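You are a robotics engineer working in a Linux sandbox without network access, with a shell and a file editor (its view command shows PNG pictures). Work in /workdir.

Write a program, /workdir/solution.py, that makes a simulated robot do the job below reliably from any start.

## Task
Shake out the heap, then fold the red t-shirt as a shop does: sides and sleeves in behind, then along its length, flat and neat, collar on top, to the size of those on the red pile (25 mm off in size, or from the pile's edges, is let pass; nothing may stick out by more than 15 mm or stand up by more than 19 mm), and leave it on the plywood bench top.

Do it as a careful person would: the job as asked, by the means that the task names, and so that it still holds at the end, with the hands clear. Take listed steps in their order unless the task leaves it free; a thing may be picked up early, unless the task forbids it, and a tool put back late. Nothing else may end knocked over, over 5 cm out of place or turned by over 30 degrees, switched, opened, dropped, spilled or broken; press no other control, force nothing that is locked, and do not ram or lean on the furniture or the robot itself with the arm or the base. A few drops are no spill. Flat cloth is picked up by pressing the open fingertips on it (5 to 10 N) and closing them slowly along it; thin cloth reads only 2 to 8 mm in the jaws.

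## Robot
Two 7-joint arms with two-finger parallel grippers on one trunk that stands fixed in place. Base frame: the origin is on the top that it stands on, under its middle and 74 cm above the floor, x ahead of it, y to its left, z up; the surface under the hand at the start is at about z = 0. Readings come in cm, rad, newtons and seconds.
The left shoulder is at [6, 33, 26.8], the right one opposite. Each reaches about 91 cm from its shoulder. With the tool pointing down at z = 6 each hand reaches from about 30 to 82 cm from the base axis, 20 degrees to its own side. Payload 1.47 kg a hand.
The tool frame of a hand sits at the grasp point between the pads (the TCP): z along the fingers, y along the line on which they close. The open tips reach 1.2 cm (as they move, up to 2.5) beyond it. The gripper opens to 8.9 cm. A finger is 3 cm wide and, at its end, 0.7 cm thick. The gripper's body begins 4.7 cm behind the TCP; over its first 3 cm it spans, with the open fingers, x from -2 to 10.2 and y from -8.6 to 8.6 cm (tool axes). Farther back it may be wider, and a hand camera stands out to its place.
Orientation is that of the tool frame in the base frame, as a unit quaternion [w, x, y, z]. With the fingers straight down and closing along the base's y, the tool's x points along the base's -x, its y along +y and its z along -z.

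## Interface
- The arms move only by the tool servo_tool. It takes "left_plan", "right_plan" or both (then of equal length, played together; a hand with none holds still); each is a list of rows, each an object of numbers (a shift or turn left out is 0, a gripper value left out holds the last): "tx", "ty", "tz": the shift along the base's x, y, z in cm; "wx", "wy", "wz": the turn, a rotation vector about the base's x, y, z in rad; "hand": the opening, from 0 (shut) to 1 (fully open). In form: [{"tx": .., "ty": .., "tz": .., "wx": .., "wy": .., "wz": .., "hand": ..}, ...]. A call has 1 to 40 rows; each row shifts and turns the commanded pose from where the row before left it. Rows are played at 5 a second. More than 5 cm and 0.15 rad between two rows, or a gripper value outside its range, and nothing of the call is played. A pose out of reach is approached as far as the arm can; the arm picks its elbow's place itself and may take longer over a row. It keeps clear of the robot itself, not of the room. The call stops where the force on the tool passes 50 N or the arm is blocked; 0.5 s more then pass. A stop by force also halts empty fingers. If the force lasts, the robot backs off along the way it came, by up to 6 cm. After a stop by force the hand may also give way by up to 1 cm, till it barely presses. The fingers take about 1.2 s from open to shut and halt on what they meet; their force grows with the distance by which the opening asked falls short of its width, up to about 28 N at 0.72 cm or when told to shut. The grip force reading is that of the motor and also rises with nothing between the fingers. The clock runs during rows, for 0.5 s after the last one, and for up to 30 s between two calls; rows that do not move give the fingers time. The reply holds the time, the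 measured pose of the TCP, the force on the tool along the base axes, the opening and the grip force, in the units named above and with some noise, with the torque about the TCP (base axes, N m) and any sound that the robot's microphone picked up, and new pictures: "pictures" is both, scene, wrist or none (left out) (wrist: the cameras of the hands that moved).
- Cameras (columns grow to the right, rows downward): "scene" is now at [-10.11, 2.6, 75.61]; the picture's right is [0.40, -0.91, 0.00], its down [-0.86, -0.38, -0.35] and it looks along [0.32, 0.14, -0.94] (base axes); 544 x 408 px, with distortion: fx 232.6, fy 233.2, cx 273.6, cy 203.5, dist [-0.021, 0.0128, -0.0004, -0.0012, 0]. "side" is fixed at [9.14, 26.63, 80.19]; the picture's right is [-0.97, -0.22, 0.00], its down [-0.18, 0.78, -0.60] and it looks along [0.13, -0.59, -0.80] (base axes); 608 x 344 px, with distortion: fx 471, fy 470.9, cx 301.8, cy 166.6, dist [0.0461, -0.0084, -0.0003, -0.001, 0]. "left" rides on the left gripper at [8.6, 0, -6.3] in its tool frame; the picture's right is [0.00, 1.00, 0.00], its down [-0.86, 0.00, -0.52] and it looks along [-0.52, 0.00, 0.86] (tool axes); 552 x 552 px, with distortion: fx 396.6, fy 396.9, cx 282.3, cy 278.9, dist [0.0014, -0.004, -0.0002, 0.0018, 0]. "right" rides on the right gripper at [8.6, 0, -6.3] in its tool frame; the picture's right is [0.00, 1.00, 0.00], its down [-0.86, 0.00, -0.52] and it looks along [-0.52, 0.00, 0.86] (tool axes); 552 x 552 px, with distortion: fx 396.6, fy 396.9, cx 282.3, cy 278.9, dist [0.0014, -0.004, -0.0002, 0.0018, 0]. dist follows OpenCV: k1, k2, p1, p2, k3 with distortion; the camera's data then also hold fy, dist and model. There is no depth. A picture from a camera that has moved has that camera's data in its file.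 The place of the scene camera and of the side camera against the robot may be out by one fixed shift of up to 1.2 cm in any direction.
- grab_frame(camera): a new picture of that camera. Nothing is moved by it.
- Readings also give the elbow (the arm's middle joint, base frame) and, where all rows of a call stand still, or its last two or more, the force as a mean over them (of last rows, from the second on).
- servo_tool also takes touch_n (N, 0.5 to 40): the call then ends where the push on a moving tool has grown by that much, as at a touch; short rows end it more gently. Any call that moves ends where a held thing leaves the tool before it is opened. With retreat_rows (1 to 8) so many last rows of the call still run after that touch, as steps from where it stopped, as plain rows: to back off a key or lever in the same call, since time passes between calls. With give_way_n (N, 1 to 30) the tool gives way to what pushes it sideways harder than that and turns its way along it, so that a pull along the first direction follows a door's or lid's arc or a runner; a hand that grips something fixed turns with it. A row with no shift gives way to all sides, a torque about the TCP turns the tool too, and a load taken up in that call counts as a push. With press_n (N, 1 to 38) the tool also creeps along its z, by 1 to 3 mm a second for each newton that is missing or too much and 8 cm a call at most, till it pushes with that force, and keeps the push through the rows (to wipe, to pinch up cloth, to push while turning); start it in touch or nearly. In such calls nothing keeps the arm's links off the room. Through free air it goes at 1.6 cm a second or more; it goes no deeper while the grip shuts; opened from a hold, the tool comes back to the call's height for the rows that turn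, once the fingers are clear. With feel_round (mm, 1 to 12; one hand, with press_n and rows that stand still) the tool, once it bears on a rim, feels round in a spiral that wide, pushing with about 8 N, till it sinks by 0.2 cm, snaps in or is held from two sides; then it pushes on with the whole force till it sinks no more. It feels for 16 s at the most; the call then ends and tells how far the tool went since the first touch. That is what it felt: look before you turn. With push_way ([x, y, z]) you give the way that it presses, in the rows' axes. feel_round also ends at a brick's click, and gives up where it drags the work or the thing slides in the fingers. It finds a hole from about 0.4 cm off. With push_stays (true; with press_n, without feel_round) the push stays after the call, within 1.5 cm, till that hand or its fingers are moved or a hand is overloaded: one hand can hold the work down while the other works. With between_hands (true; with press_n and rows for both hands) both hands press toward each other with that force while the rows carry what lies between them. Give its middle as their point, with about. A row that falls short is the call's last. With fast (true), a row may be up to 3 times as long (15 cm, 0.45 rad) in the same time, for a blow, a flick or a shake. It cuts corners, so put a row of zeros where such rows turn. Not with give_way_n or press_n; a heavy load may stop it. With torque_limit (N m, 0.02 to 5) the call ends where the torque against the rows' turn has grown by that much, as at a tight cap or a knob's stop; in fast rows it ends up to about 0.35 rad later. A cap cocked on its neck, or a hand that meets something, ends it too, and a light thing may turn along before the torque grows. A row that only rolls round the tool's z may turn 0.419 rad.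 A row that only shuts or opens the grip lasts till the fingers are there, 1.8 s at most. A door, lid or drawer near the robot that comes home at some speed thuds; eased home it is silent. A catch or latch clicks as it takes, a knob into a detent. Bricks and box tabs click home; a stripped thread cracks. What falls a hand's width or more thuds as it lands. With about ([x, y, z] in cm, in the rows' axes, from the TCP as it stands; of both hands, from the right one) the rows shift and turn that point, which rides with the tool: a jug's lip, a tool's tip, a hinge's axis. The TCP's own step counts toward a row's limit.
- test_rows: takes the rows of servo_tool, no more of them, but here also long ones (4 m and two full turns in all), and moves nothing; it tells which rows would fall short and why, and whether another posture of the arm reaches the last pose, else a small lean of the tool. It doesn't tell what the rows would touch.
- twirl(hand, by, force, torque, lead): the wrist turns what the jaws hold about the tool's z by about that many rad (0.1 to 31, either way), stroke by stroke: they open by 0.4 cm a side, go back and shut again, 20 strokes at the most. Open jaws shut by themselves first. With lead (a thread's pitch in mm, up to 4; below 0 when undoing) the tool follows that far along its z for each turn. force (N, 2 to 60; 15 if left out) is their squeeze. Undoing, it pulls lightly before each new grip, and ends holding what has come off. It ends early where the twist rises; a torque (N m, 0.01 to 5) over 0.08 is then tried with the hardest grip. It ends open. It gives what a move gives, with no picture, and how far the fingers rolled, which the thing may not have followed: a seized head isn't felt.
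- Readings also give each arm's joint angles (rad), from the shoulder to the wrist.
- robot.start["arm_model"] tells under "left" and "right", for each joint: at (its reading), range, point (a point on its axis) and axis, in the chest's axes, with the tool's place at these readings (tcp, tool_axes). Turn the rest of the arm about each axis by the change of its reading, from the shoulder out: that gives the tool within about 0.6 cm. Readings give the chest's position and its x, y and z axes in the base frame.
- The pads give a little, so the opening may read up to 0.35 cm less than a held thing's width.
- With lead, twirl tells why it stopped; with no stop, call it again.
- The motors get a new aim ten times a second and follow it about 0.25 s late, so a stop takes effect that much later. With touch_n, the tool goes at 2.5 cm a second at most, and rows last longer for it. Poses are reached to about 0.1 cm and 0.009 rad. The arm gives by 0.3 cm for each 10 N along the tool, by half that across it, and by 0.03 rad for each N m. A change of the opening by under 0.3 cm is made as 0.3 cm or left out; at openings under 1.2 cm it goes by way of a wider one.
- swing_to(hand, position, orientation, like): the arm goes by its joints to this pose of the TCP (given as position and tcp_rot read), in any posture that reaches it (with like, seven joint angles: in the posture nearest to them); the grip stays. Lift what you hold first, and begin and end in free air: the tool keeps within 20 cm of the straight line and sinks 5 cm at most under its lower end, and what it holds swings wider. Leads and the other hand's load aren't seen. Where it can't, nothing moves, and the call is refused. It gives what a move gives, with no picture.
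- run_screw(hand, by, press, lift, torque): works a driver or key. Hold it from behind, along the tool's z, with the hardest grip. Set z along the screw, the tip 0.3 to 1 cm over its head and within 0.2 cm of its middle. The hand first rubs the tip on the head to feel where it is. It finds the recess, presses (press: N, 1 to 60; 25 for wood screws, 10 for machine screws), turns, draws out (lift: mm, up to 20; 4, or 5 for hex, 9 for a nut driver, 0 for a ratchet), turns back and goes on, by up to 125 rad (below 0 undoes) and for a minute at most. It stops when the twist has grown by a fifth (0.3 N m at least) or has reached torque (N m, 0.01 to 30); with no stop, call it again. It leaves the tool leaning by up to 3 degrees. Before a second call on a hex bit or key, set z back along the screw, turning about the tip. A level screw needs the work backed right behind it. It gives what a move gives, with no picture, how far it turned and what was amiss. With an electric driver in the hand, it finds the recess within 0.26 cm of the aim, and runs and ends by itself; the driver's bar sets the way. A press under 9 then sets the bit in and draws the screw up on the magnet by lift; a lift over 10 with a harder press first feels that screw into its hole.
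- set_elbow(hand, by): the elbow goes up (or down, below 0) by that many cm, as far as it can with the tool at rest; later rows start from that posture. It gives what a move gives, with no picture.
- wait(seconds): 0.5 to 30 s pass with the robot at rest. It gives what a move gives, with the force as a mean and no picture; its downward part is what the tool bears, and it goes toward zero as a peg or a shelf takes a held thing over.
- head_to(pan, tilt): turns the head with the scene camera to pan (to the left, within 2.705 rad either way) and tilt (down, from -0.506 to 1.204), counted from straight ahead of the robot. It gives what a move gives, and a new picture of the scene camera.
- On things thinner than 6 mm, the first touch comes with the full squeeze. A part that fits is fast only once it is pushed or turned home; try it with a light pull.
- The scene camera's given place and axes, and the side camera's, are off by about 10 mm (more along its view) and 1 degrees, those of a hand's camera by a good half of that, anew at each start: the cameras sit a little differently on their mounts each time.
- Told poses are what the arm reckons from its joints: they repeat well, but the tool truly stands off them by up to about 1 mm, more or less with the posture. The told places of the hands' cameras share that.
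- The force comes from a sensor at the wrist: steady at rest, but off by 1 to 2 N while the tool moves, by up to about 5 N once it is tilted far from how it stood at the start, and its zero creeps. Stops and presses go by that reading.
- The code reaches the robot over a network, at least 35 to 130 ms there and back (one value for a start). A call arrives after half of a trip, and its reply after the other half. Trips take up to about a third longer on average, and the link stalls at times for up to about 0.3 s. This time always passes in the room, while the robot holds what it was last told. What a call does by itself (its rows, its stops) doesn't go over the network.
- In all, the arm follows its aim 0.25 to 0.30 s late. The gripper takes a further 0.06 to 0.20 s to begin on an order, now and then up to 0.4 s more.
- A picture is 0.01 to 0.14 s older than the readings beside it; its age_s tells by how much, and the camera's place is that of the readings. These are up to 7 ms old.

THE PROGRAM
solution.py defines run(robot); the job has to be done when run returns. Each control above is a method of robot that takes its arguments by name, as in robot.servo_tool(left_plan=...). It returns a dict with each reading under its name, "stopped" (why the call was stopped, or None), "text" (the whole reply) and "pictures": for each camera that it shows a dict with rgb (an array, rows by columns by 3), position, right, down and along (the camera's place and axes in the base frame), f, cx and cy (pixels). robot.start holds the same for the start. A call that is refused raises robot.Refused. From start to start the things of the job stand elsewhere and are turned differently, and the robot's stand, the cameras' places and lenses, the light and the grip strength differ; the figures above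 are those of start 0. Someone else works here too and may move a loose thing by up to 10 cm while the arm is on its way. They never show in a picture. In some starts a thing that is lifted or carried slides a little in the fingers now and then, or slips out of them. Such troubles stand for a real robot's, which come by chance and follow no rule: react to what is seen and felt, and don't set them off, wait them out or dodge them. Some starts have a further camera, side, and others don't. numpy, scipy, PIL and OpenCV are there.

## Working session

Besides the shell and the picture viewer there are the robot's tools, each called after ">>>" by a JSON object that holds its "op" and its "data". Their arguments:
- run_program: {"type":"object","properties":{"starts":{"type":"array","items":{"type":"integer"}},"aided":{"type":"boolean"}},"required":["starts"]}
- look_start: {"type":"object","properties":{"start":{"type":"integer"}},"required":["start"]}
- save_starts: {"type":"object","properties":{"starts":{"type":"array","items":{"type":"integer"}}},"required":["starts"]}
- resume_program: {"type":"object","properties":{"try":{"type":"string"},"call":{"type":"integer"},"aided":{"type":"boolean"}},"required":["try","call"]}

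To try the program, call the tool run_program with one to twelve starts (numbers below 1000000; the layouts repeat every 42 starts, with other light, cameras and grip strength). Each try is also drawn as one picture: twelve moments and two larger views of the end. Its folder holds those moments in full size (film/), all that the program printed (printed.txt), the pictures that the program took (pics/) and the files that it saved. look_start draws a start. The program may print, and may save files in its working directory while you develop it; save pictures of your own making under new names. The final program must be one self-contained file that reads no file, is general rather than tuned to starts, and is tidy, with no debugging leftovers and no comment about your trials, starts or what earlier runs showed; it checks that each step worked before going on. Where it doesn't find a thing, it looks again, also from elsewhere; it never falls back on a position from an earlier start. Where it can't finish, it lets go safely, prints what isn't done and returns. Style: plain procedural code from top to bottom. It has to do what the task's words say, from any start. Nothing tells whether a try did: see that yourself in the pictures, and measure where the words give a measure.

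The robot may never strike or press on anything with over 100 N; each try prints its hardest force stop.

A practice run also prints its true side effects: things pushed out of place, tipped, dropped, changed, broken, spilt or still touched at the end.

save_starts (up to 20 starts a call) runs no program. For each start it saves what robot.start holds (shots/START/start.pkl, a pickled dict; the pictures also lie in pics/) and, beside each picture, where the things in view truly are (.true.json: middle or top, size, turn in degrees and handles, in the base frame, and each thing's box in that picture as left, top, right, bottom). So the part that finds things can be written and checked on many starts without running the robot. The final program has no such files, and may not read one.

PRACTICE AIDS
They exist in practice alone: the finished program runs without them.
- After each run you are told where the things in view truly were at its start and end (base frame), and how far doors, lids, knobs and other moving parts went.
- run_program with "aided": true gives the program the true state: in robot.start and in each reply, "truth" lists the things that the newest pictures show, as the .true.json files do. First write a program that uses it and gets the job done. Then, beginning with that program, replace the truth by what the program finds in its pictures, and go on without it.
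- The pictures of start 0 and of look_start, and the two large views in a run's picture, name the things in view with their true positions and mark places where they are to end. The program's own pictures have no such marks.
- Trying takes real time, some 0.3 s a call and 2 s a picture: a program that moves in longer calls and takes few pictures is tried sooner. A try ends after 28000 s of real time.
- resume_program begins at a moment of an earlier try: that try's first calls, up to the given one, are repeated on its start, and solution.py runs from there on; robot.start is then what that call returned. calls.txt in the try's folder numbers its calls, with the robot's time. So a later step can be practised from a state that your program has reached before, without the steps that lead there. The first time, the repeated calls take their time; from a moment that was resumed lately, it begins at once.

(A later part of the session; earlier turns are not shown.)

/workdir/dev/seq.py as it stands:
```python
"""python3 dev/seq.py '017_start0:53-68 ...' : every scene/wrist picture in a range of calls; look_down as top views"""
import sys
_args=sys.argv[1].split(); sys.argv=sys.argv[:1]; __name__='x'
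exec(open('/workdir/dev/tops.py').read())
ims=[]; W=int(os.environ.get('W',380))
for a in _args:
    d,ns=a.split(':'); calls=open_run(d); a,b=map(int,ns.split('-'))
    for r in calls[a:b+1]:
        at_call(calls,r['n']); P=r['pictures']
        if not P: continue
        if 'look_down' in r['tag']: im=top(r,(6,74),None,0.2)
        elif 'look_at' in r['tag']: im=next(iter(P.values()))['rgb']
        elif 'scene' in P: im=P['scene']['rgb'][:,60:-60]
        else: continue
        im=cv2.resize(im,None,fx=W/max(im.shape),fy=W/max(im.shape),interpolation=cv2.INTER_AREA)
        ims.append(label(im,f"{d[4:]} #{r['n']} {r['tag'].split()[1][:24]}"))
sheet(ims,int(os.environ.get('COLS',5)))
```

```bash
cd /workdir; export OPENBLAS_NUM_THREADS=1; COLS=6 STEP=0.28 python3 dev/tops.py 028 '7:37,48 9:39,49,91 12:37,48,58,73,83 20:38,59,69,88 30:38,48,59,77,87,98 16:45,55,72,82 19:37,68,78,88,102'; python3 -c "
import cv2; print(cv2.imread('dev/t.png').shape)"
```

```text
(1180, 1800, 3)
```

View /workdir/dev/t.png

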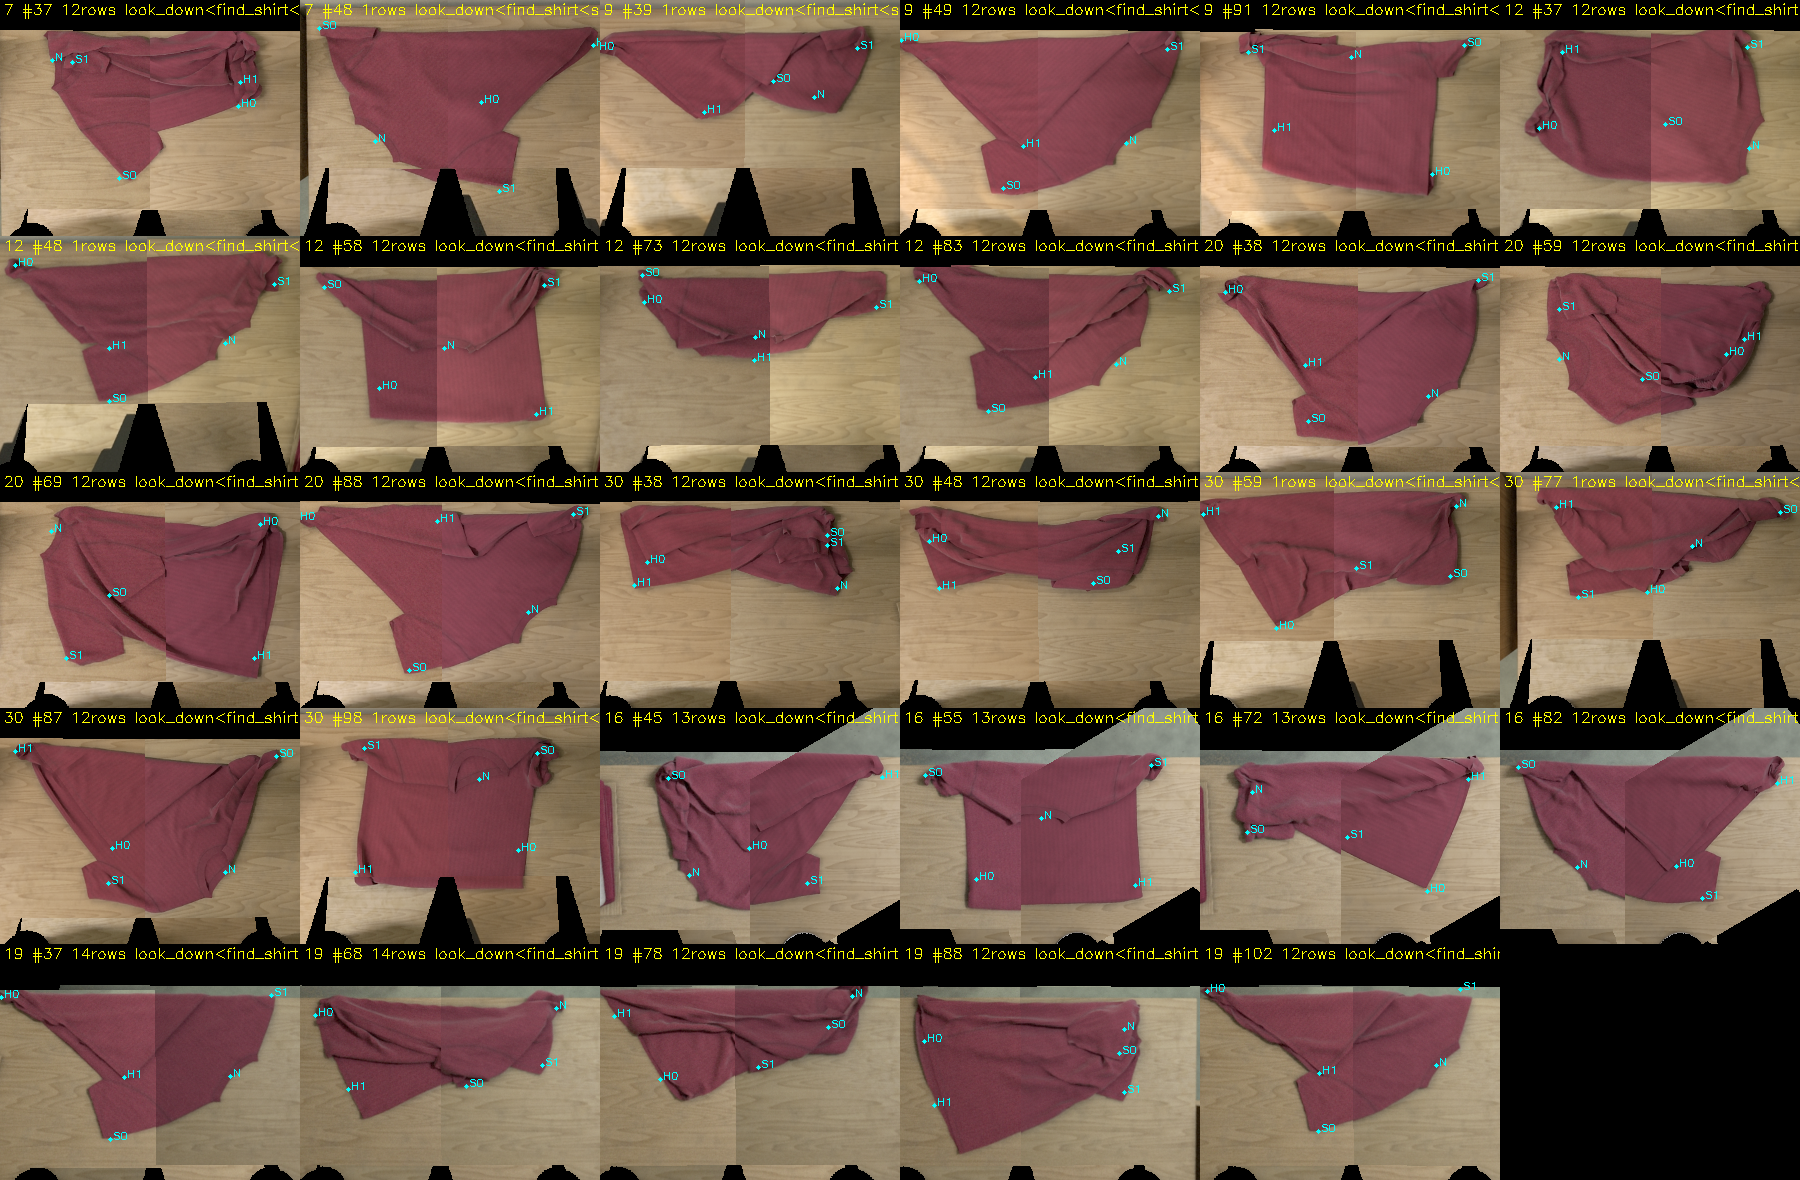

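```bash
cd /workdir; export OPENBLAS_NUM_THREADS=1; W=300 COLS=6 python3 dev/seq.py '028_start7:48-65 028_start9:49-66 028_start19:37-49'; python3 -c "
import cv2; print(cv2.imread('dev/t.png').shape)"
```

```text
(1500, 1800, 3)
```

View /workdir/dev/t.png

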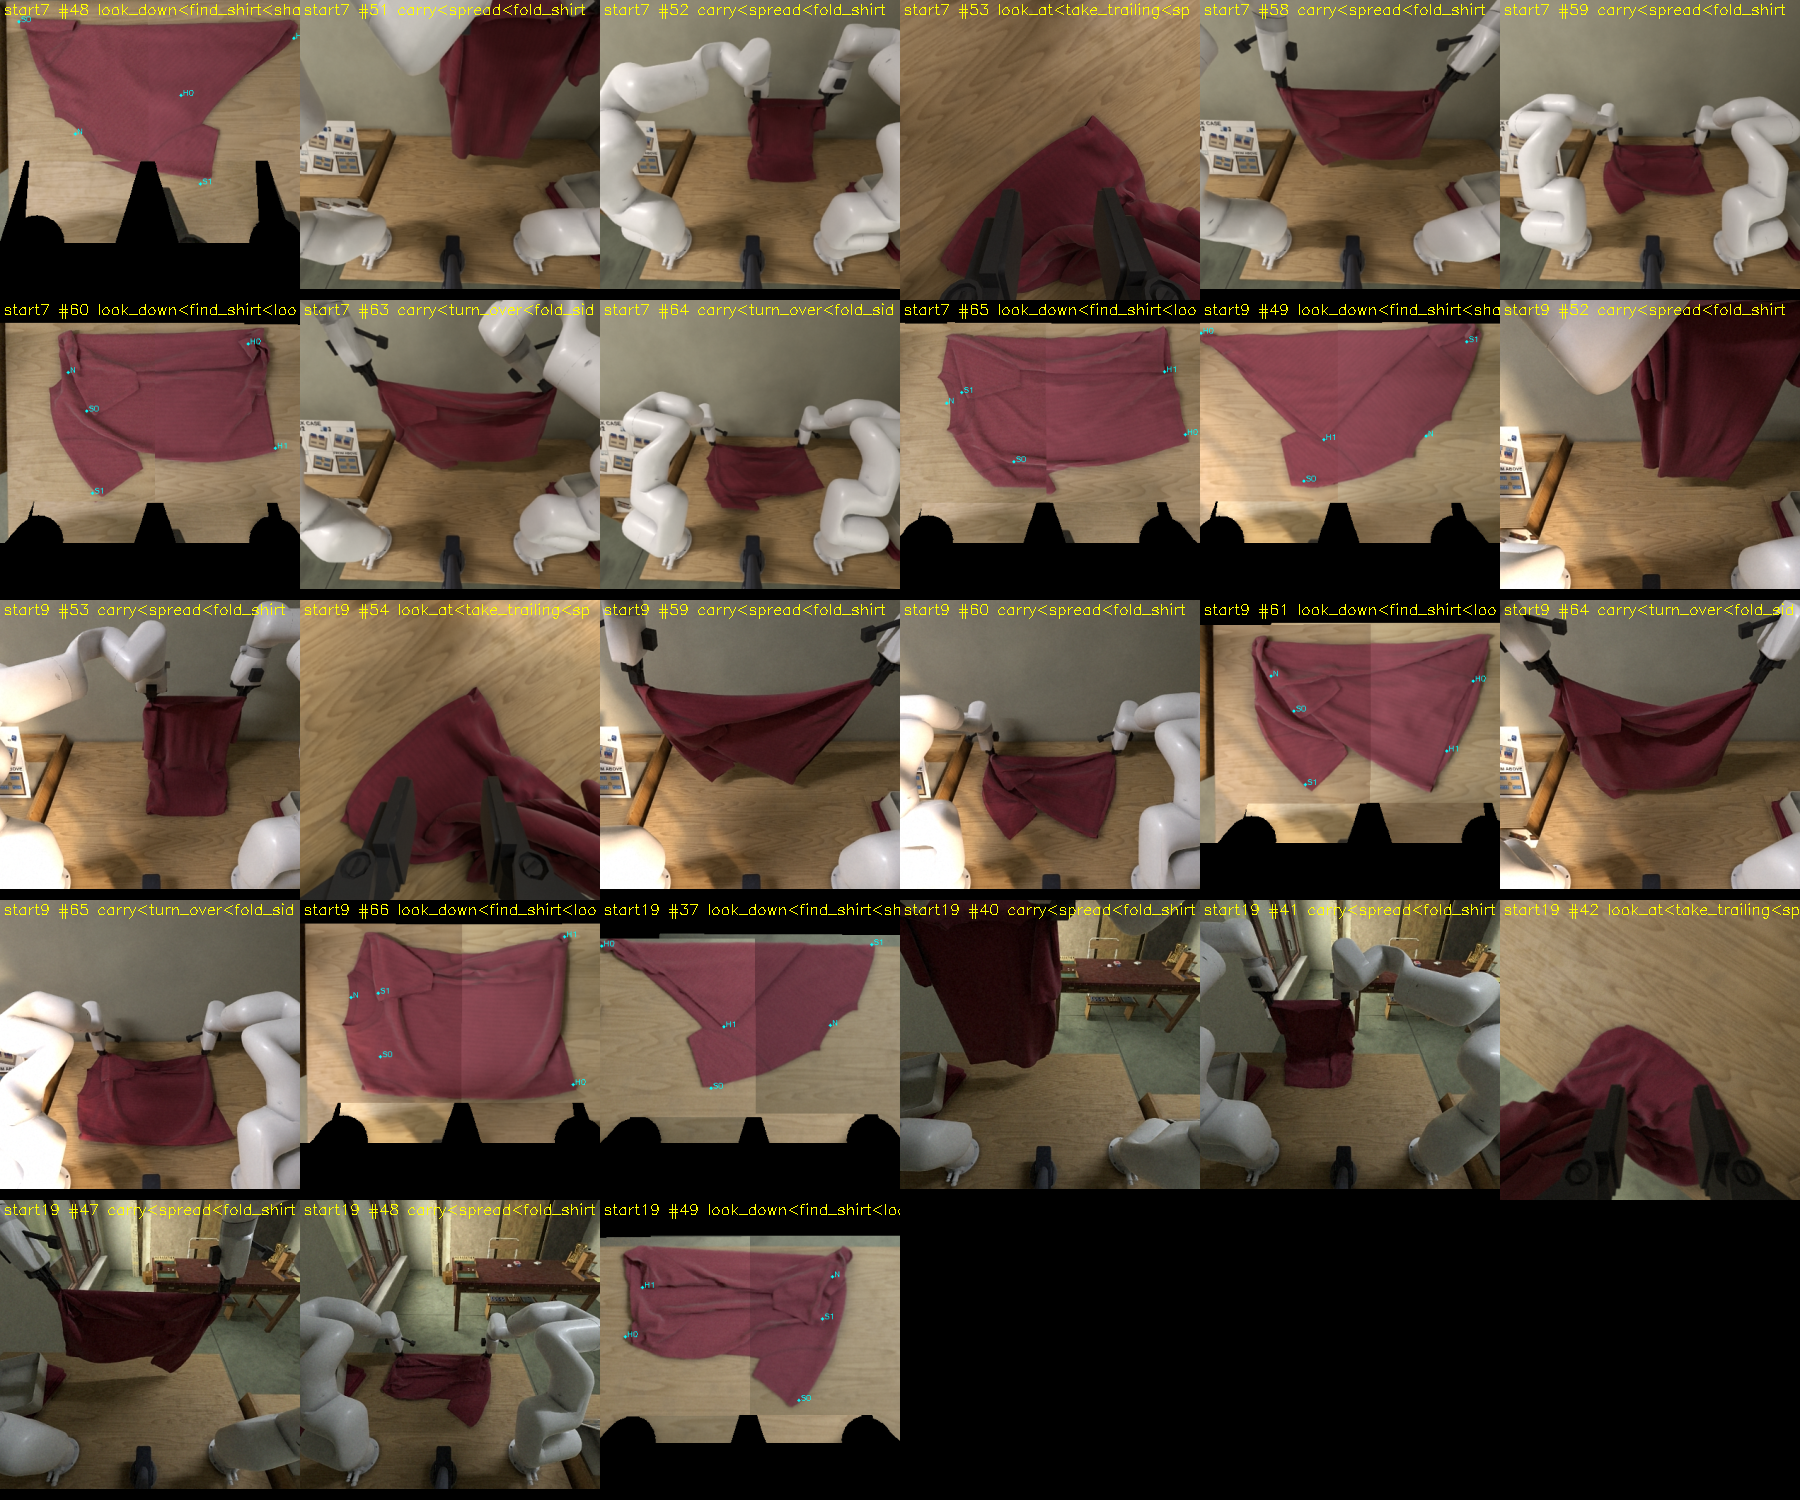

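```bash
cd /workdir; ls -la dev/p_015 dev/p_016 dev/p_018 | head -40; grep -n "^def " dev/p_015/*cloth* dev/p_016/*cloth* dev/p_018/*cloth* | cut -d: -f1,3 | cut -c1-120; sed -n '/^def shake_out/,/^def lift_by/p' dev/p_016/*cloth* | head -120
```

```text
dev/p_015:
total 88
drwxr-xr-x 2 agent agent  4096 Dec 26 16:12 .
drwxr-xr-x 7 agent agent  4096 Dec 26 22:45 ..
-rw-r--r-- 1 agent agent  1012 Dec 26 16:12 0_head.py
-rw-r--r-- 1 agent agent 14670 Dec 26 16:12 1_arms.py
-rw-r--r-- 1 agent agent  5549 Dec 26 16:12 2_eyes.py
-rw-r--r-- 1 agent agent 12583 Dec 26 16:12 3_survey.py
-rw-r--r-- 1 agent agent  8952 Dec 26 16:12 4_shirt.py
-rw-r--r-- 1 agent agent 16080 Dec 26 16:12 5_cloth.py
-rw-r--r-- 1 agent agent  2779 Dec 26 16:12 patch_full.py
-rw-r--r-- 1 agent agent  3117 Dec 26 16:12 x_full.py

dev/p_016:
total 88
drwxr-xr-x 2 agent agent  4096 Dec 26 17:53 .
drwxr-xr-x 7 agent agent  4096 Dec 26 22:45 ..
-rw-r--r-- 1 agent agent  1303 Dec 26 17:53 0_head.py
-rw-r--r-- 1 agent agent 14498 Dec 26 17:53 1_arms.py
-rw-r--r-- 1 agent agent  5549 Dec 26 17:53 2_eyes.py
-rw-r--r-- 1 agent agent 12378 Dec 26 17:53 3_survey.py
-rw-r--r-- 1 agent agent 10427 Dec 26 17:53 4_shirt.py
-rw-r--r-- 1 agent agent 19047 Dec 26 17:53 5_cloth.py
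-rw-r--r-- 1 agent agent  3468 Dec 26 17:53 x_full.txt

dev/p_018:
total 88
drwxr-xr-x 2 agent agent  4096 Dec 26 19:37 .
drwxr-xr-x 7 agent agent  4096 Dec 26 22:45 ..
-rw-r--r-- 1 agent agent  1303 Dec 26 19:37 0_head.py
-rw-r--r-- 1 agent agent 14500 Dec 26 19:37 1_arms.py
-rw-r--r-- 1 agent agent  5549 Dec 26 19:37 2_eyes.py
-rw-r--r-- 1 agent agent 12574 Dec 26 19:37 3_survey.py
-rw-r--r-- 1 agent agent 10380 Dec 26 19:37 4_shirt.py
-rw-r--r-- 1 agent agent 18690 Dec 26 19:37 5_cloth.py
-rw-r--r-- 1 agent agent  3409 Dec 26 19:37 x_full.txt
dev/p_015/5_cloth.py:def tips(hand)
dev/p_015/5_cloth.py:def holding(fingers=-UP, weight=0.3, jaws=None)
dev/p_015/5_cloth.py:def lead(keys, step)
dev/p_015/5_cloth.py:def release(away=None)
dev/p_015/5_cloth.py:def look_down(robot, near, first=())
dev/p_015/5_cloth.py:def look_at(robot, hand, near, first)
dev/p_015/5_cloth.py:def find_shirt(robot, near, away=None)
dev/p_015/5_cloth.py:def pinch(robot, grips, opening=4.5, give=False)
dev/p_015/5_cloth.py:def across_corner(tip, inward)
dev/p_015/5_cloth.py:def pick_up(robot, shirt)
dev/p_015/5_cloth.py:def take_lowest(robot, holder)
dev/p_015/5_cloth.py:def level(span, place, height, **more)
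dev/p_015/5_cloth.py:def shake(robot, span, place, height)
dev/p_015/5_cloth.py:def lay(robot, span, y, depth, end, jaws=None, first=())
dev/p_015/5_cloth.py:def shake_out(robot, shirt, cut)
dev/p_015/5_cloth.py:def turn_over(robot, shirt, cut)
dev/p_015/5_cloth.py:def fold_near_side(robot, shirt, cut, edge)
dev/p_015/5_cloth.py:def fold_length(robot, shirt)
dev/p_016/5_cloth.py:def tips(hand)
dev/p_016/5_cloth.py:def lead(keys, step)
dev/p_016/5_cloth.py:def level(span, place, height, line=1j, **more)
dev/p_016/5_cloth.py:def release(away=0j)
dev/p_016/5_cloth.py:def look_down(robot, near, first=())
dev/p_016/5_cloth.py:def look_at(robot, hand, eye, target, first=())
dev/p_016/5_cloth.py:def find_shirt(robot, near, away=0j)
dev/p_016/5_cloth.py:def pinch_poses(grips, cameras=0j)
dev/p_016/5_cloth.py:def pinch(robot, grips, opening=4.5, cameras=0j)
dev/p_016/5_cloth.py:def across_corner(tip, inward)
dev/p_016/5_cloth.py:def take_trailing(robot, hand, eye, target, first, grip_on)
dev/p_016/5_cloth.py:def jerks(span, place, height, jaws=None)
dev/p_016/5_cloth.py:def draw_taut(robot, span, place, height, jaws=None)
dev/p_016/5_cloth.py:def carry(robot, keys, step)
dev/p_016/5_cloth.py:def laying(span, y, depth, jaws=None)
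dev/p_016/5_cloth.py:def pick_up(robot, shirt)
dev/p_016/5_cloth.py:def take_lowest(robot, holder)
dev/p_016/5_cloth.py:def shake_out(robot, shirt, cut)
dev/p_016/5_cloth.py:def holding_line(holder)
dev/p_016/5_cloth.py:def shoulder_grips(shirt, cut)
dev/p_016/5_cloth.py:def hem_grip(shirt, side)
dev/p_016/5_cloth.py:def spread(robot, holder, grips)
dev/p_016/5_cloth.py:def neck_seam(robot, cut, collar)
dev/p_016/5_cloth.py:def lift_by_fold(robot, cut, collar)
dev/p_016/5_cloth.py:def turn_over(robot, cut, collar)
dev/p_016/5_cloth.py:def fold_sides(robot, cut, collar)
dev/p_016/5_cloth.py:def fold_length(robot, strip)
dev/p_018/5_cloth.py:def tips(hand)
dev/p_018/5_cloth.py:def lead(keys, step)
dev/p_018/5_cloth.py:def level(span, place, height, line=1j, **more)
dev/p_018/5_cloth.py:def release(away=0j)
dev/p_018/5_cloth.py:def look_down(robot, near, first=())
dev/p_018/5_cloth.py:def look_at(robot, hand, eye, target, first=())
dev/p_018/5_cloth.py:def find_shirt(robot, near, away=0j)
dev/p_018/5_cloth.py:def pinch_poses(grips, cameras=0j)
dev/p_018/5_cloth.py:def pinch(robot, grips, opening=4.5, cameras=0j, clear=6.0)
dev/p_018/5_cloth.py:def across_corner(tip, inward)
dev/p_018/5_cloth.py:def take_trailing(robot, hand, eye, target, first, grip_on)
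dev/p_018/5_cloth.py:def jerks(span, place, height, jaws=None)
dev/p_018/5_cloth.py:def draw_taut(robot, span, most, place, height, jaws=None)
dev/p_018/5_cloth.py:def carry(robot, keys, step)
dev/p_018/5_cloth.py:def laying(span, y, depth, jaws=None)
dev/p_018/5_cloth.py:def pick_up(robot, shirt)
dev/p_018/5_cloth.py:def take_lowest(robot, holder)
dev/p_018/5_cloth.py:def shake_out(robot, shirt, cut)
dev/p_018/5_cloth.py:def holding_line(holder)
dev/p_018/5_cloth.py:def shoulder_grips(shirt, cut)
dev/p_018/5_cloth.py:def hem_grip(shirt, side)
dev/p_018/5_cloth.py:def spread(robot, grips)
dev/p_018/5_cloth.py:def neck_seam(robot, cut)
dev/p_018/5_cloth.py:def lift_by_fold(robot, cut)
dev/p_018/5_cloth.py:def turn_over(robot, cut)
dev/p_018/5_cloth.py:def fold_sides(robot, cut)
dev/p_018/5_cloth.py:def fold_length(robot, strip)
def shake_out(robot, shirt, cut):
    """Get the shirt into the hands by its two farthest ends, shake it and lay it down. Gives how it lies then.

    A shirt whose cut is seen is out of reach; it is taken by its hem's corner with the hand from the other side.
    """
    if cut:
        holder = HANDS[int(cut["turn"].imag < 0)]
        pinch(robot, {holder: across_corner(*corner_of(shirt, 1.0 - 2j * SIDE[holder]))})
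    else:
        holder = OTHER[pick_up(robot, shirt)]
        take_lowest(robot, OTHER[holder])
    take_lowest(robot, holder)
    y = between(0.0, ROOM["free"], 38.0)
    span = np.clip(np.linalg.norm(tips("left") - tips("right")) - 2.0, 40.0, 60.0)
    span = draw_taut(robot, span, 40.0 + 1j * y, 58.0)
    carry(robot, jerks(span, 40.0 + 1j * y, 58.0) + laying(span - 1.5, y, 38.0), 7.0)
    return find_shirt(robot, 42.0 + 1j * y)


# ---------------------------------------------------------------- spreading

def holding_line(holder):
    """Where across the bench a hand holds its shoulder while the hem is laid down for the other hand."""
    return between(-12.0 * SIDE[holder], ROOM["free"], 27.0) + 12.0 * SIDE[holder]


def shoulder_grips(shirt, cut):
    """The hand that is to keep its shoulder, and grips on both shoulders; None if the hands cannot get at them."""
    choices = []
    for holder, side in product(HANDS, (1, -1)):
        marks = {holder: 65.4 + 14.2j * side, OTHER[holder]: 62.3 - 20.5j * side if cut["shoulders"][-side] > 0.85 else 65.4 - 14.2j * side}
        grips = {}
        for hand, mark in marks.items():
            tip, inward = edge_at(shirt, cut["origin"] + cut["turn"] * mark)
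            grips[hand] = tip + 2.2 * inward, 1j * inward
        cost = pinch_poses(grips)[1] + 0.2 * over(2.0 - (grips["left"][0] - grips["right"][0]).imag)
        cost += 0.05 * (grips[holder][0].real - 25.0)
        choices.append((cost + 6 * (1 - cut["shoulders"][side]) + 0.4 * over(SIDE[holder] * holding_line(holder) - 20.0), holder, grips))
    log('  shoulders', [(round(float(c[0]), 1), c[1]) for c in choices])  # DEV
    cost, holder, grips = min(choices, key=lambda choice: choice[0])
    return (holder, grips) if cost < 9.0 else None


def hem_grip(shirt, side):
    """A grip on the trailing hem, a little way in from its corner on one side."""
    corner = corner_of(shirt, -1.0 + 0.8j * side)[0]
    ring = shirt["rim"][abs(abs(shirt["rim"] - corner) - 7.5) < 1.0]
    tip, inward = edge_at(shirt, min(ring, key=lambda place: side * place.imag, default=corner))
    log('  hem', np.round([corner, tip, inward], 1))  # DEV
    return tip + 2.1 * inward, 1j * inward


def spread(robot, holder, grips):
    """Shake the shirt by its shoulders, change one hand to the hem, and lay the shirt across the bench."""
    hand, side, y = OTHER[holder], SIDE[holder], holding_line(holder)
    pinch(robot, grips)
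    span = max(np.linalg.norm(tips("left") - tips("right")) - 3.0, 24.0)
    place = 41.0 + 1j * (y - 17.0 * side)
    span = draw_taut(robot, span, place, 74.0, ALONG)
    middle = 1j * (y - 0.5 * side * span)
    carry(robot, jerks(span, place, 74.0, ALONG) + [level(span - 1.0, x + middle, z, jaws=ALONG) for x, z in ((24.0, 67.0), (55.0, 37.0))], 7.0)
    first = [{"open": {hand: 3.5}, "rows": 3}]
    take_trailing(robot, hand, solid(27.0 + 1j * (y - 12.0 * side), 42.0), 28.0 + 1j * (y + 3.0 * side), first, lambda shirt: hem_grip(shirt, side))
    place = 36.0 + 1j * ROOM["middle"]
    span = draw_taut(robot, 52.0, place, 62.0, SQUARE)
    carry(robot, jerks(span, place, 62.0, SQUARE) + laying(span - 1.0, ROOM["middle"] - 1.5 * side, 51.0, SQUARE), 7.0)
    return read_spread(find_shirt(robot, ROOM["lay_end"] - 20.0 + 1j * ROOM["middle"], 1.0), holder)


def neck_seam(robot, cut, collar):
    """How clearly the front's neckline is seen on the lying shirt."""
    neck = cut["origin"] + cut["turn"] * (61.0 + 3j * cut["side"])
    pictures = look_at(robot, collar, solid(neck, 30.0), neck)
    depth = seam_depth(pictures, cut["origin"], cut["turn"], cut["side"], FRONT_NECK)
    log('  neck', round(float(depth), 1), 'true front', true_front_up())  # DEV
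    DEV['cut'] = cut; ROOM['cut'] = cut  # DEV
    if true_front_up() is not None: return 9.0 if true_front_up() else 0.0  # DEV
    return depth


def lift_by_fold(robot, cut, collar):
```

```bash
cd /workdir; python3 -c "import mujoco" 2>&1; python3 -c "import numba" 2>&1; python3 -c "import torch" 2>&1; pip list 2>/dev/null | head -40; nproc; free -g; which gcc cc clang tcc g++ rustc go node java as ld 2>/dev/null
```

```text
Traceback (most recent call last):
  File "<string>", line 1, in <module>
    import numba
ModuleNotFoundError: No module named 'numba'
Traceback (most recent call last):
  File "<string>", line 1, in <module>
    import torch
ModuleNotFoundError: No module named 'torch'
2
               total        used        free      shared  buff/cache   available
Mem:               3           0           3           0           0           3
Swap:              0           0           0
```

```bash
cd /workdir; sed -n '/^def shake_out/,/^def fold_near_side/p' dev/p_015/5_cloth.py; export OPENBLAS_NUM_THREADS=1; for r in 015 016 017; do for d in runs/${r}_start*; do echo -n "$d: "; grep -E "^#.*look_down" $d/log.txt | awk '{print $1 ":" $(NF)}' | sed 's/look_down<find_shirt<//; s/<.*//' | tr '\n' ' ' | cut -c1-200; echo; done; done 2>/dev/null | head -40
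```

```text
def shake_out(robot, shirt, cut):
    """Get the shirt into the hands by its two farthest ends, shake it and lay it down. Gives where it lies."""
    if cut:
        holder = ROOM["collar_hand"]
        sleeve = on_shirt(cut, "upper", 50.0, 37.0)
        pinch(robot, {holder: across_corner(*corner_of(shirt, sleeve - on_shirt(cut, "upper", 46.0, 20.0)))})
    elif rectangle(solid(shirt["places"]))["length"] > 55 and len(ROOM["missed"]) < 2:
        holder = ROOM["hem_hand"]
        ROOM["missed"].append(corner_of(shirt, -1.0)[0])
        pinch(robot, {holder: across_corner(*corner_of(shirt, -1.0))})
    else:
        holder = OTHER[pick_up(robot, shirt)]
        take_lowest(robot, OTHER[holder])
    log_grip(holder)  # DEV
    ROOM["missed"].clear()
    span = np.clip(take_lowest(robot, holder) - 16.0, 40.0, 60.0)
    y = np.clip(0.0, *ROOM["free"] + [38, -38])
    span = shake(robot, span, 42.0 + 1j * y, 58.0)
    lay(robot, span - 1.5, y, 37.0, min(60.0, ROOM["side_fold"] - 3.0), first=[(28.0, 52.0)])
    return 43.0 + 1j * y


# ---------------------------------------------------------------- folding

def turn_over(robot, shirt, cut):
    """Lift the shirt by the line of its open side's fold and lay it on its other face, with that side folded in on top.

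    Gives the directions in which the hands are to let go.
    """
    hem, collar, way, line = ROOM["hem_hand"], ROOM["collar_hand"], ROOM["way"], ROOM["size"][1] / 2
    end, y = ROOM["side_fold"] - 2.0, ROOM["middle"] - way
    along, inward = cut["upper"][1], -1j * cut["side"] * cut["upper"][1]
    lengthwise = DEV['var']['jaws'] == 'y'
    if lengthwise:
        grips = {collar: (on_shirt(cut, "upper", 61.9, line + 1.5), -along)}
    else:
        grips = {collar: (on_shirt(cut, "upper", 63.0, line + 2.25), inward)}
    if not cut["lower"]:
        tip, toward = corner_of(shirt, -along - 0.5 * inward)
        pinch(robot, {collar: (on_shirt(cut, "upper", 63.0, line), inward), hem: across_corner(tip, toward)})
        log_grip(hem)  # DEV
        span = shake(robot, min(abs(flat(tips(hem) - tips(collar))), 60.0) - 2.0, 36.0 + 1j * y, 62.0)
        lay(robot, span - 1.5, y, 50.0, end, first=[(27.0, 59.0)])
        return None
    if lengthwise:
        grips[hem] = on_shirt(cut, "lower", 2.5, line + 1.5), cut["lower"][1]
    else:
        grips[hem] = on_shirt(cut, "lower", 1.9, line + 2.25), inward
    pinch(robot, grips, give=True)
    span = abs(flat(tips(hem) - tips(collar))) + DEV['var']['stretch']
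    lay(robot, span, y, 51.0, end, 1j if lengthwise else 1.0, first=[(29.0, 25.0), (27.0, 59.0)])
    return {hand: 1j * SIDE[hand] if lengthwise else 1.0 for hand in HANDS}


def fold_near_side(robot, shirt, cut, edge):
runs/015_start0: #23:look_down #38:look_down #48:look_down #56:look_down #61:look_down #65:look_down #66:look_down #72:look_down #78:look_down #79:look_down 

runs/015_start1: #23:look_down #38:look_down #49:look_down #59:look_down #67:look_down #77:look_down 

runs/015_start11: #23:look_down #37:look_down #48:look_down #63:look_down #70:look_down #71:look_down #72:look_down #73:look_down #74:look_down #75:look_down #76:look_down #77:look_down #78:look_down #79:look_down #80:

runs/015_start15: #23:look_down #38:look_down #48:look_down #58:look_down #69:look_down #76:look_down 

runs/015_start17: #23:look_down #37:look_down #44:look_down #49:look_down #53:look_down #65:look_down #75:look_down 

runs/015_start19: #23:look_down #36:look_down #43:look_down #51:look_down #62:look_down #72:look_down 

runs/015_start2: #24:look_down #39:look_down #46:look_down #58:look_down #69:look_down #79:look_down 

runs/015_start21: #24:look_down #37:look_down #47:look_down #57:look_down #67:look_down #82:look_down 

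runs/015_start23: #23:look_down #27:3.4} #30:3.4} #33:3.4} #36:3.4} #39:3.4} #42:3.4} #45:3.4} #48:3.4} #51:3.4} #54:3.4} #57:3.4} #60:3.4} #63:3.4} #66:3.4} #70:3.4} 

runs/015_start39: #23:look_down #38:look_down #40:look_down #42:look_down #43:look_down #45:look_down #47:look_down #49:look_down #50:45.2} #51:look_down #53:33.6} #54:42.5} #55:3.8} #56:39.8} #57:42.0} #59:33.9} #60:l

runs/015_start5: #23:look_down #27:look_down #41:look_down #51:look_down #55:look_down #65:look_down #77:look_down 

runs/015_start6: #23:look_down #37:look_down #48:look_down #49:look_down #57:look_down #68:look_down #79:look_down 

runs/016_start0: #23:fold_shirt #38:shake_out #51:shake_out #64:shake_out #78:spread #84:turn_over #91:fold_sides #96:fold_length 

runs/016_start1: #23:fold_shirt #38:shake_out #39:shake_out #40:shake_out #54:shake_out #67:shake_out 

runs/016_start11: #23:fold_shirt #37:shake_out #43:fold_shirt #56:shake_out #71:spread #79:turn_over 

runs/016_start15: #23:fold_shirt #38:shake_out #51:shake_out #64:shake_out #65:shake_out #78:shake_out 

runs/016_start17: #23:fold_shirt #37:1.0} #50:0.9} #51:11.2} #66:2.7} #72:fold_shirt #85:0.9} 

runs/016_start19: #23:fold_shirt #36:shake_out #49:shake_out #62:shake_out 

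runs/016_start2: #24:fold_shirt #39:shake_out #52:shake_out #65:shake_out #78:shake_out 

runs/016_start21: #24:fold_shirt #40:shake_out #53:shake_out #67:spread #68:fold_shirt #82:shake_out 
```

```bash
cd /workdir; for s in 7 9 20 19; do grep -A2 -E "^#.* (draw_taut|carry<spread|carry<shake|carry<turn)" runs/028_start$s/log.txt | grep -v yawed | sed -E 's/ q \[.*//; s/\[ *[0-9]+ cpu [0-9.]+\]//; s/<fold_shirt.*//' | grep -v '^--' | head -24 | cut -c1-150; done
```

```text
#33  99.1 9rows draw_taut<shake<shake_out   
    l [41.56, 21.03, 60.18] F [0.4, -0.1, -0.4] w 0.69/24.6
    r [41.38, -21.08, 59.65] F [0.3, 0.1, -0.8] w 0.85/23.6
#34  102.0 37rows draw_taut<shake<shake_out stopped in row 12 (right hand): the force on the tool changed by as much as was asked; the commanded pose 
    l [41.59, 25.81, 60.1] F [0.5, -1.7, -0.7] w 0.71/24.8
    r [41.42, -25.98, 59.69] F [0.4, 1.7, -0.7] w 0.85/24.1
#35  105.1 9rows carry<shake<shake_out   
    l [42.46, 25.78, 51.48] F [0.5, -0.4, -0.8] w 0.69/23.8
#36  108.4 13rows carry<shake<shake_out   
    l [63.11, 25.66, 4.23] F [0.0, 0.0, 1.7] w 0.64/22.7
#43  146.2 8rows draw_taut<shake<shake_out   
    l [41.72, 29.3, 60.14] F [0.2, -0.2, -0.4] w 0.32/27.8
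    r [41.57, -29.35, 60.02] F [0.5, 0.7, -1.0] w 0.23/18.3
#44  151.2 20rows draw_taut<shake<shake_out stopped in row 20 (left hand): the force on the tool changed by as much as was asked; the commanded pose n
    l [41.77, 39.16, 60.2] F [-0.2, -2.1, -0.6] w 0.32/27.9
    r [41.58, -39.3, 59.9] F [0.7, 2.8, -0.9] w 0.23/18.1
#45  154.1 8rows carry<shake<shake_out   
    l [42.39, 38.65, 51.33] F [-0.2, -2.9, -0.7] w 0.37/28.5
#46  157.3 13rows carry<shake<shake_out   
    l [63.03, 39.08, 4.08] F [-0.1, -3.1, 0.3] w 0.37/28.2
#51  184.3 21rows carry<spread
    l [38.26, -0.26, 74.22] F [0.5, -5.4, -0.4] w 0.32/18.3
#52  187.6 13rows carry<spread
    l [56.01, -0.08, 40.38] F [-0.1, -4.4, 1.1] w 0.28/17.6
#34  103.6 8rows draw_taut<shake<shake_out   
    l [41.64, 26.46, 60.19] F [0.1, 0.5, -0.9] w 0.4/27.9
    r [41.59, -26.5, 59.86] F [0.5, -0.2, -1.4] w 0.36/24.8
#35  108.8 26rows draw_taut<shake<shake_out stopped in row 23 (right hand): the force on the tool changed by as much as was asked; the commanded pose 
    l [41.72, 36.49, 60.08] F [-0.2, -1.3, -0.9] w 0.4/28.1
    r [41.65, -36.45, 59.81] F [0.1, 1.2, -0.8] w 0.36/24.7
#36  111.6 8rows carry<shake<shake_out   
    l [42.45, 35.84, 51.48] F [-0.5, -3.0, -0.6] w 0.4/27.9
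#37  114.9 13rows carry<shake<shake_out   
    l [63.06, 36.44, 4.05] F [-0.7, -2.5, 0.6] w 0.36/27.6
#45  152.2 8rows draw_taut<shake<shake_out   
    l [41.83, 29.25, 60.03] F [0.0, -0.1, -1.1] w 0.36/27.9
    r [41.63, -29.26, 59.8] F [0.5, 0.3, -1.2] w 0.48/6.6
#46  156.2 20rows draw_taut<shake<shake_out stopped in row 17 (left hand): the force on the tool changed by as much as was asked; the commanded pose n
    l [41.77, 36.66, 60.12] F [0.6, -2.1, -1.1] w 0.36/27.6
    r [41.71, -36.72, 59.89] F [-0.1, 2.0, -1.2] w 0.53/7.1
#47  159.0 8rows carry<shake<shake_out   
    l [42.47, 36.12, 51.41] F [-0.6, -0.9, -0.7] w 0.36/28.0
#48  162.4 13rows carry<shake<shake_out   
    l [63.0, 36.75, 3.97] F [-0.6, 0.0, -0.3] w 0.36/27.8
#52  184.1 25rows carry<spread
    l [37.96, -0.82, 74.03] F [-1.0, -14.1, -0.2] w 0.36/28.0
#53  187.4 12rows carry<spread
    l [56.06, -0.24, 40.56] F [-1.3, -15.5, 0.4] w 0.32/27.9
#34  106.5 9rows draw_taut<shake<shake_out   
    l [41.95, 24.51, 60.23] F [0.2, -0.8, -1.1] w 0.44/27.6
    r [41.75, -23.9, 59.75] F [-0.4, -0.7, -1.3] w 0.36/28.0
#35  111.9 32rows draw_taut<shake<shake_out stopped in row 24 (right hand): the force on the tool changed by as much as was asked; the commanded pose 
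    l [41.99, 35.41, 60.28] F [-0.3, -2.2, -0.8] w 0.44/28.0
    r [41.75, -34.77, 59.89] F [-0.4, 1.8, -0.6] w 0.36/27.9
#36  115.1 10rows carry<shake<shake_out   
    l [42.46, 35.0, 51.48] F [-0.2, -1.4, -0.7] w 0.44/28.1
#37  118.5 13rows carry<shake<shake_out   
    l [62.97, 34.52, 4.07] F [-0.7, -1.0, 1.0] w 0.39/27.9
#41  141.8 24rows carry<spread
    l [38.34, -0.17, 74.2] F [-0.2, -6.1, -1.1] w 0.36/23.3
#42  143.1 set_elbow carry<spread
    r [39.65, -35.58, 74.35] F [0.1, 5.3, 0.6] w 0.36/21.2
#43  146.5 13rows carry<spread
    l [55.96, -0.12, 40.28] F [-0.1, -6.0, -0.9] w 0.31/22.5
#55  194.3 8rows draw_taut<shake<shake_out   
    l [41.61, 21.14, 60.02] F [-0.2, -0.6, -1.0] w 0.44/27.7
    r [41.73, -21.31, 60.25] F [-0.2, -0.1, -0.8] w 0.31/26.2
#56  198.2 37rows draw_taut<shake<shake_out stopped in row 17 (left hand): the force on the tool changed by as much as was asked; the commanded pose n
    l [41.59, 28.4, 59.99] F [-0.4, -2.3, -0.9] w 0.44/27.4
    r [41.74, -28.6, 60.29] F [-0.3, 2.0, -0.8] w 0.31/25.2
#57  201.4 10rows carry<shake<shake_out   
    l [42.41, 27.99, 51.56] F [-0.5, -1.1, -0.1] w 0.44/28.1
#33  100.0 8rows draw_taut<shake<shake_out   
    l [41.75, 27.39, 60.17] F [0.2, -1.0, -0.1] w 0.4/27.9
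    r [41.61, -27.42, 59.97] F [-1.4, 1.0, 0.2] w 0.36/23.6
#34  105.2 24rows draw_taut<shake<shake_out stopped in row 23 (right hand): the force on the tool changed by as much as was asked; the commanded pose 
    l [41.76, 37.92, 60.12] F [0.0, -3.2, -0.6] w 0.43/27.8
    r [41.68, -37.95, 59.92] F [-1.6, 2.8, -0.1] w 0.4/24.2
#35  108.1 9rows carry<shake<shake_out   
    l [42.46, 37.23, 51.53] F [0.5, -4.4, -0.3] w 0.43/28.0
#36  111.2 12rows carry<shake<shake_out   
    l [58.18, 37.51, 4.03] F [0.4, -5.3, 0.8] w 0.4/27.5
#40  133.1 20rows carry<spread
    l [39.46, 32.54, 74.79] F [0.2, -6.3, -0.4] w 0.36/24.2
#41  136.6 14rows carry<spread
    l [57.22, 34.44, 40.58] F [0.1, -4.3, 0.9] w 0.32/24.0
#45  151.1 13rows draw_taut<spread
    l [39.36, 27.48, 63.48] F [-0.4, -1.0, -0.4] w 0.4/22.7
    r [39.3, -25.7, 64.23] F [-1.2, 1.4, -0.4] w 0.36/28.0
#46  152.7 13rows draw_taut<spread
    l [39.42, 29.08, 63.45] F [-0.5, -2.2, -0.2] w 0.36/22.4
    r [39.36, -27.29, 64.13] F [-1.3, 2.2, -0.4] w 0.36/28.5
#47  155.8 10rows carry<spread
    l [42.45, 29.6, 55.38] F [-0.5, -1.3, 0.2] w 0.36/21.9
#48  159.1 13rows carry<spread
    l [57.51, 28.59, 4.21] F [-1.0, -0.8, 1.5] w 0.4/22.2
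```

```bash
mkdir -p /workdir/dev/sim; cd /workdir/dev/sim; cat > cl.py <<'E'
"""my own rough model of the t-shirt (numpy XPBD on a grid), cm units"""
import numpy as np, cv2
CUT = np.array([0, 24.2j, 40 + 24.3j, 38.2 + 28.8j, 50 + 37j, 62 + 21.4j, 67.2 + 10j, 68.7 + 8.2j, 67.1 + 5.5j, 66.4])
POLY=np.r_[CUT,CUT[-2:0:-1].conj()]
H=2.2
U=np.arange(0,69,H); V=np.arange(-17,18)*H
OWN=U[:,None]+1j*V
_p=np.c_[POLY.real,POLY.imag].astype(np.float32)
MASK=np.array([[cv2.pointPolygonTest(_p,(float(z.real),float(z.imag)),True)>-0.9 for z in r] for r in OWN])
class Cloth:
    def __init__(s,B,bend=3e3,shear=1e5,drag=0.035,lin=0.3,mu=0.6,dt=1/900):
        s.B=B; s.x=np.zeros((3,)+OWN.shape+(B,),np.float32); s.v=s.x*0; s.w=np.repeat(MASK[...,None],B,-1).astype(np.float32)
        s.dt=dt; s.drag=drag; s.lin=lin; s.mu=mu; s.pins=[]; s.cons=[]
        n,m=OWN.shape
        def add(di,dj,k,period):
            for c in range(period):
                if di:
                    a=(slice(c,n-di,period),slice(max(0,-dj),m-max(0,dj))); b=(slice(c+di,n,period),slice(max(0,dj),m+min(0,dj)))
                else:
                    a=(slice(None),slice(c,m-dj,period)); b=(slice(None),slice(c+dj,m,period))
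                ok=(MASK[a]&MASK[b])[...,None].astype(np.float32)
                s.cons.append(((slice(None),)+a,(slice(None),)+b,ok*np.float32(1/(2+1/(k*dt*dt))),np.float32(H*np.hypot(di,dj))))
        add(1,0,1e7,2); add(0,1,1e7,2); add(1,1,shear,2); add(1,-1,shear,2)
        s.bend=bend
        s.mi=(MASK[:-2]&MASK[1:-1]&MASK[2:])[...,None].astype(np.float32); s.mj=(MASK[:,:-2]&MASK[:,1:-1]&MASK[:,2:])[...,None].astype(np.float32)
        s.mc=(MASK[:-1,:-1]&MASK[1:,1:]&MASK[:-1,1:]&MASK[1:,:-1])[...,None].astype(np.float32)
        s.far=73.; s.k=0
    def place(s,f):
        for b in range(s.B): s.x[...,b]=np.moveaxis(f(OWN,b),-1,0)
    def node(s,own):
        return np.unravel_index(np.where(MASK,abs(OWN-own),99).argmin(),OWN.shape)
    def step(s,pins):
        x,v,dt=s.x,s.v,s.dt
        a=np.zeros_like(x)
        c=(x[:,:-2]-2*x[:,1:-1]+x[:,2:])*s.mi*s.bend; a[:,:-2]-=c; a[:,1:-1]+=2*c; a[:,2:]-=c
        c=(x[:,:,:-2]-2*x[:,:,1:-1]+x[:,:,2:])*s.mj*s.bend; a[:,:,:-2]-=c; a[:,:,1:-1]+=2*c; a[:,:,2:]-=c
        if s.k%6==0:
            n=np.cross(x[:,1:,1:]-x[:,:-1,:-1],x[:,:-1,1:]-x[:,1:,:-1],axis=0); n/=np.sqrt((n*n).sum(0))+1e-6
            vn=((v[:,1:,1:]+v[:,:-1,:-1]+v[:,:-1,1:]+v[:,1:,:-1])*n).sum(0)/4
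            f=-s.drag*abs(vn)*vn*n*s.mc/4; s.air=np.zeros_like(x)
            s.air[:,1:,1:]+=f; s.air[:,:-1,:-1]+=f; s.air[:,:-1,1:]+=f; s.air[:,1:,:-1]+=f
        s.k+=1
        a+=s.air-s.lin*v; a[2]-=981
        v+=dt*a*s.w; old=x.copy(); x+=dt*v
        for _ in range(1):
            for i,j,b,p in pins: x[:,i,j,b]=p
            for A,Bb,g,L in s.cons:
                d=x[Bb]-x[A]; d*=g*(1-L/(np.sqrt((d*d).sum(0))+1e-6)); x[A]+=d; x[Bb]-=d
        for i,j,b,p in pins: x[:,i,j,b]=p
        pen=np.maximum(-x[2],0); x[2]+=pen
        d=x[:2]-old[:2]; x[:2]-=d*np.minimum(1,s.mu*pen/(np.sqrt((d*d).sum(0))+1e-9))
        np.minimum(x[0],s.far,out=x[0])
        s.v=(x-old)/dt
def draw(x,view,size=300,centre=(40,0,30),scale=3.2):
    """x (3,n,m); view: 'top','front','side'"""
    R={'top':[[0,-1,0],[-1,0,0],[0,0,1]],'front':[[0,-1,0],[0,0,-1],[-1,0,0]],'side':[[1,0,0],[0,0,-1],[0,-1,0]]}[view]
    q=np.einsum('ab,bij->ija',np.array(R,float),x-np.array(centre)[:,None,None])
    ok=MASK[:-1,:-1]&MASK[1:,1:]&MASK[:-1,1:]&MASK[1:,:-1]
    quads=np.stack([q[:-1,:-1],q[1:,:-1],q[1:,1:],q[:-1,1:]],2)[ok]
    n=np.cross(quads[:,2]-quads[:,0],quads[:,3]-quads[:,1]); n/=np.linalg.norm(n,axis=1,keepdims=True)+1e-9
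    im=np.full((size,size,3),60,np.uint8)
    for k in np.argsort(quads[:,:,2].mean(1)):
        sh=0.35+0.65*abs(n[k]@[0.4,0.4,0.82]); col=np.array([80,80,240] if n[k,2]<0 else [240,160,80])*sh
        cv2.fillConvexPoly(im,((quads[k,:,:2]*scale+size/2)*16).astype(np.int32),col.tolist(),cv2.LINE_AA,4)
    return im
def sheet(ims,cols,out='/workdir/dev/t.png'):
    h,w=ims[0].shape[:2]; o=np.zeros(((len(ims)+cols-1)//cols*h,cols*w,3),np.uint8)
    for k,im in enumerate(ims): o[k//cols*h:k//cols*h+h,k%cols*w:k%cols*w+w]=im
    cv2.imwrite(out,o)
def label(im,t):
    cv2.putText(im,str(t),(3,14),0,0.45,(0,255,255),1); return im
def play(c,grips,keys,shots=()):
    """grips[b]=(own,own); keys[b]=[(t,p0,p1),...] linear in between, smoothed; shots: times -> list of x copies"""
    T=max(k[-1][0] for k in keys); ts=np.arange(0,T,c.dt); paths=[]
    for b in range(c.B):
        t=[k[0] for k in keys[b]]; P=np.array([np.r_[k[1],k[2]] for k in keys[b]],float)
        p=np.stack([np.interp(ts,t,P[:,i]) for i in range(6)],1)
        n=int(0.2/c.dt)|1; p=cv2.blur(p,(1,n),borderType=cv2.BORDER_REPLICATE); paths.append(p)
    nodes=[[c.node(g) if g is not None else None for g in gs] for gs in grips]; out=[]; shots=list(shots)
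    for k,t in enumerate(ts):
        c.step([(*nd,b,paths[b][k,3*h:3*h+3]) for b in range(c.B) for h,nd in enumerate(nodes[b]) if nd is not None])
        if shots and t>=shots[0]: shots.pop(0); out.append(c.x.copy())
    return out+[c.x.copy()]
E
cat > e1.py <<'E'
from cl import *
import time
# side hold by the fold line, as in 028 (slack) and taut, laid as in 028
B=4; c=Cloth(B)
g=[(62.8+15j,2+14j)]*B
n0,n1=c.node(g[0][0]),c.node(g[0][1]); L=abs(OWN[n0]-OWN[n1])
c.place(lambda z,b:np.stack([42.5+0*z.real+np.where(z.imag>15.5,-0.5*(z.imag-15.5)**0.5,0),z.real-32.4,54-abs(z.imag-15)],-1))
def lv(s,x,z): return (x,s/2,z),(x,-s/2,z)
keys=[]
for b,s in enumerate((L-4,L-1.5,L,L+1.5)):
    keys.append([(0,*lv(L,42.5,54)),(0.4,*lv(s-5,42.5,46)),(0.7,*lv(s,42.5,56)),(1.0,*lv(s,42.5,54)),(2,*lv(s,42.5,54)),(2.6,*lv(s,22,54)),(4.4,*lv(s,59,5)),(4.6,*lv(s,63,1.7)),(5.1,*lv(s,63,1.7))])
t=time.time(); out=play(c,g,keys,[2,2.6,3.0,3.4]); print(time.time()-t)
ims=[]
for b in range(B):
    ims+=[label(draw(out[0][...,b],'front'),b)]+[draw(o[...,b],'side') for o in out[1:4]]+[draw(out[-1][...,b],'top')]
sheet(ims,5)
E
OPENBLAS_NUM_THREADS=1 python3 e1.py
```

```text
1.865013599395752/workdir/dev/sim/e1.py:7: RuntimeWarning: invalid value encountered in sqrt
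  c.place(lambda z,b:np.stack([42.5+0*z.real+np.where(z.imag>15.5,-0.5*(z.imag-15.5)**0.5,0),z.real-32.4,54-abs(z.imag-15)],-1))
```

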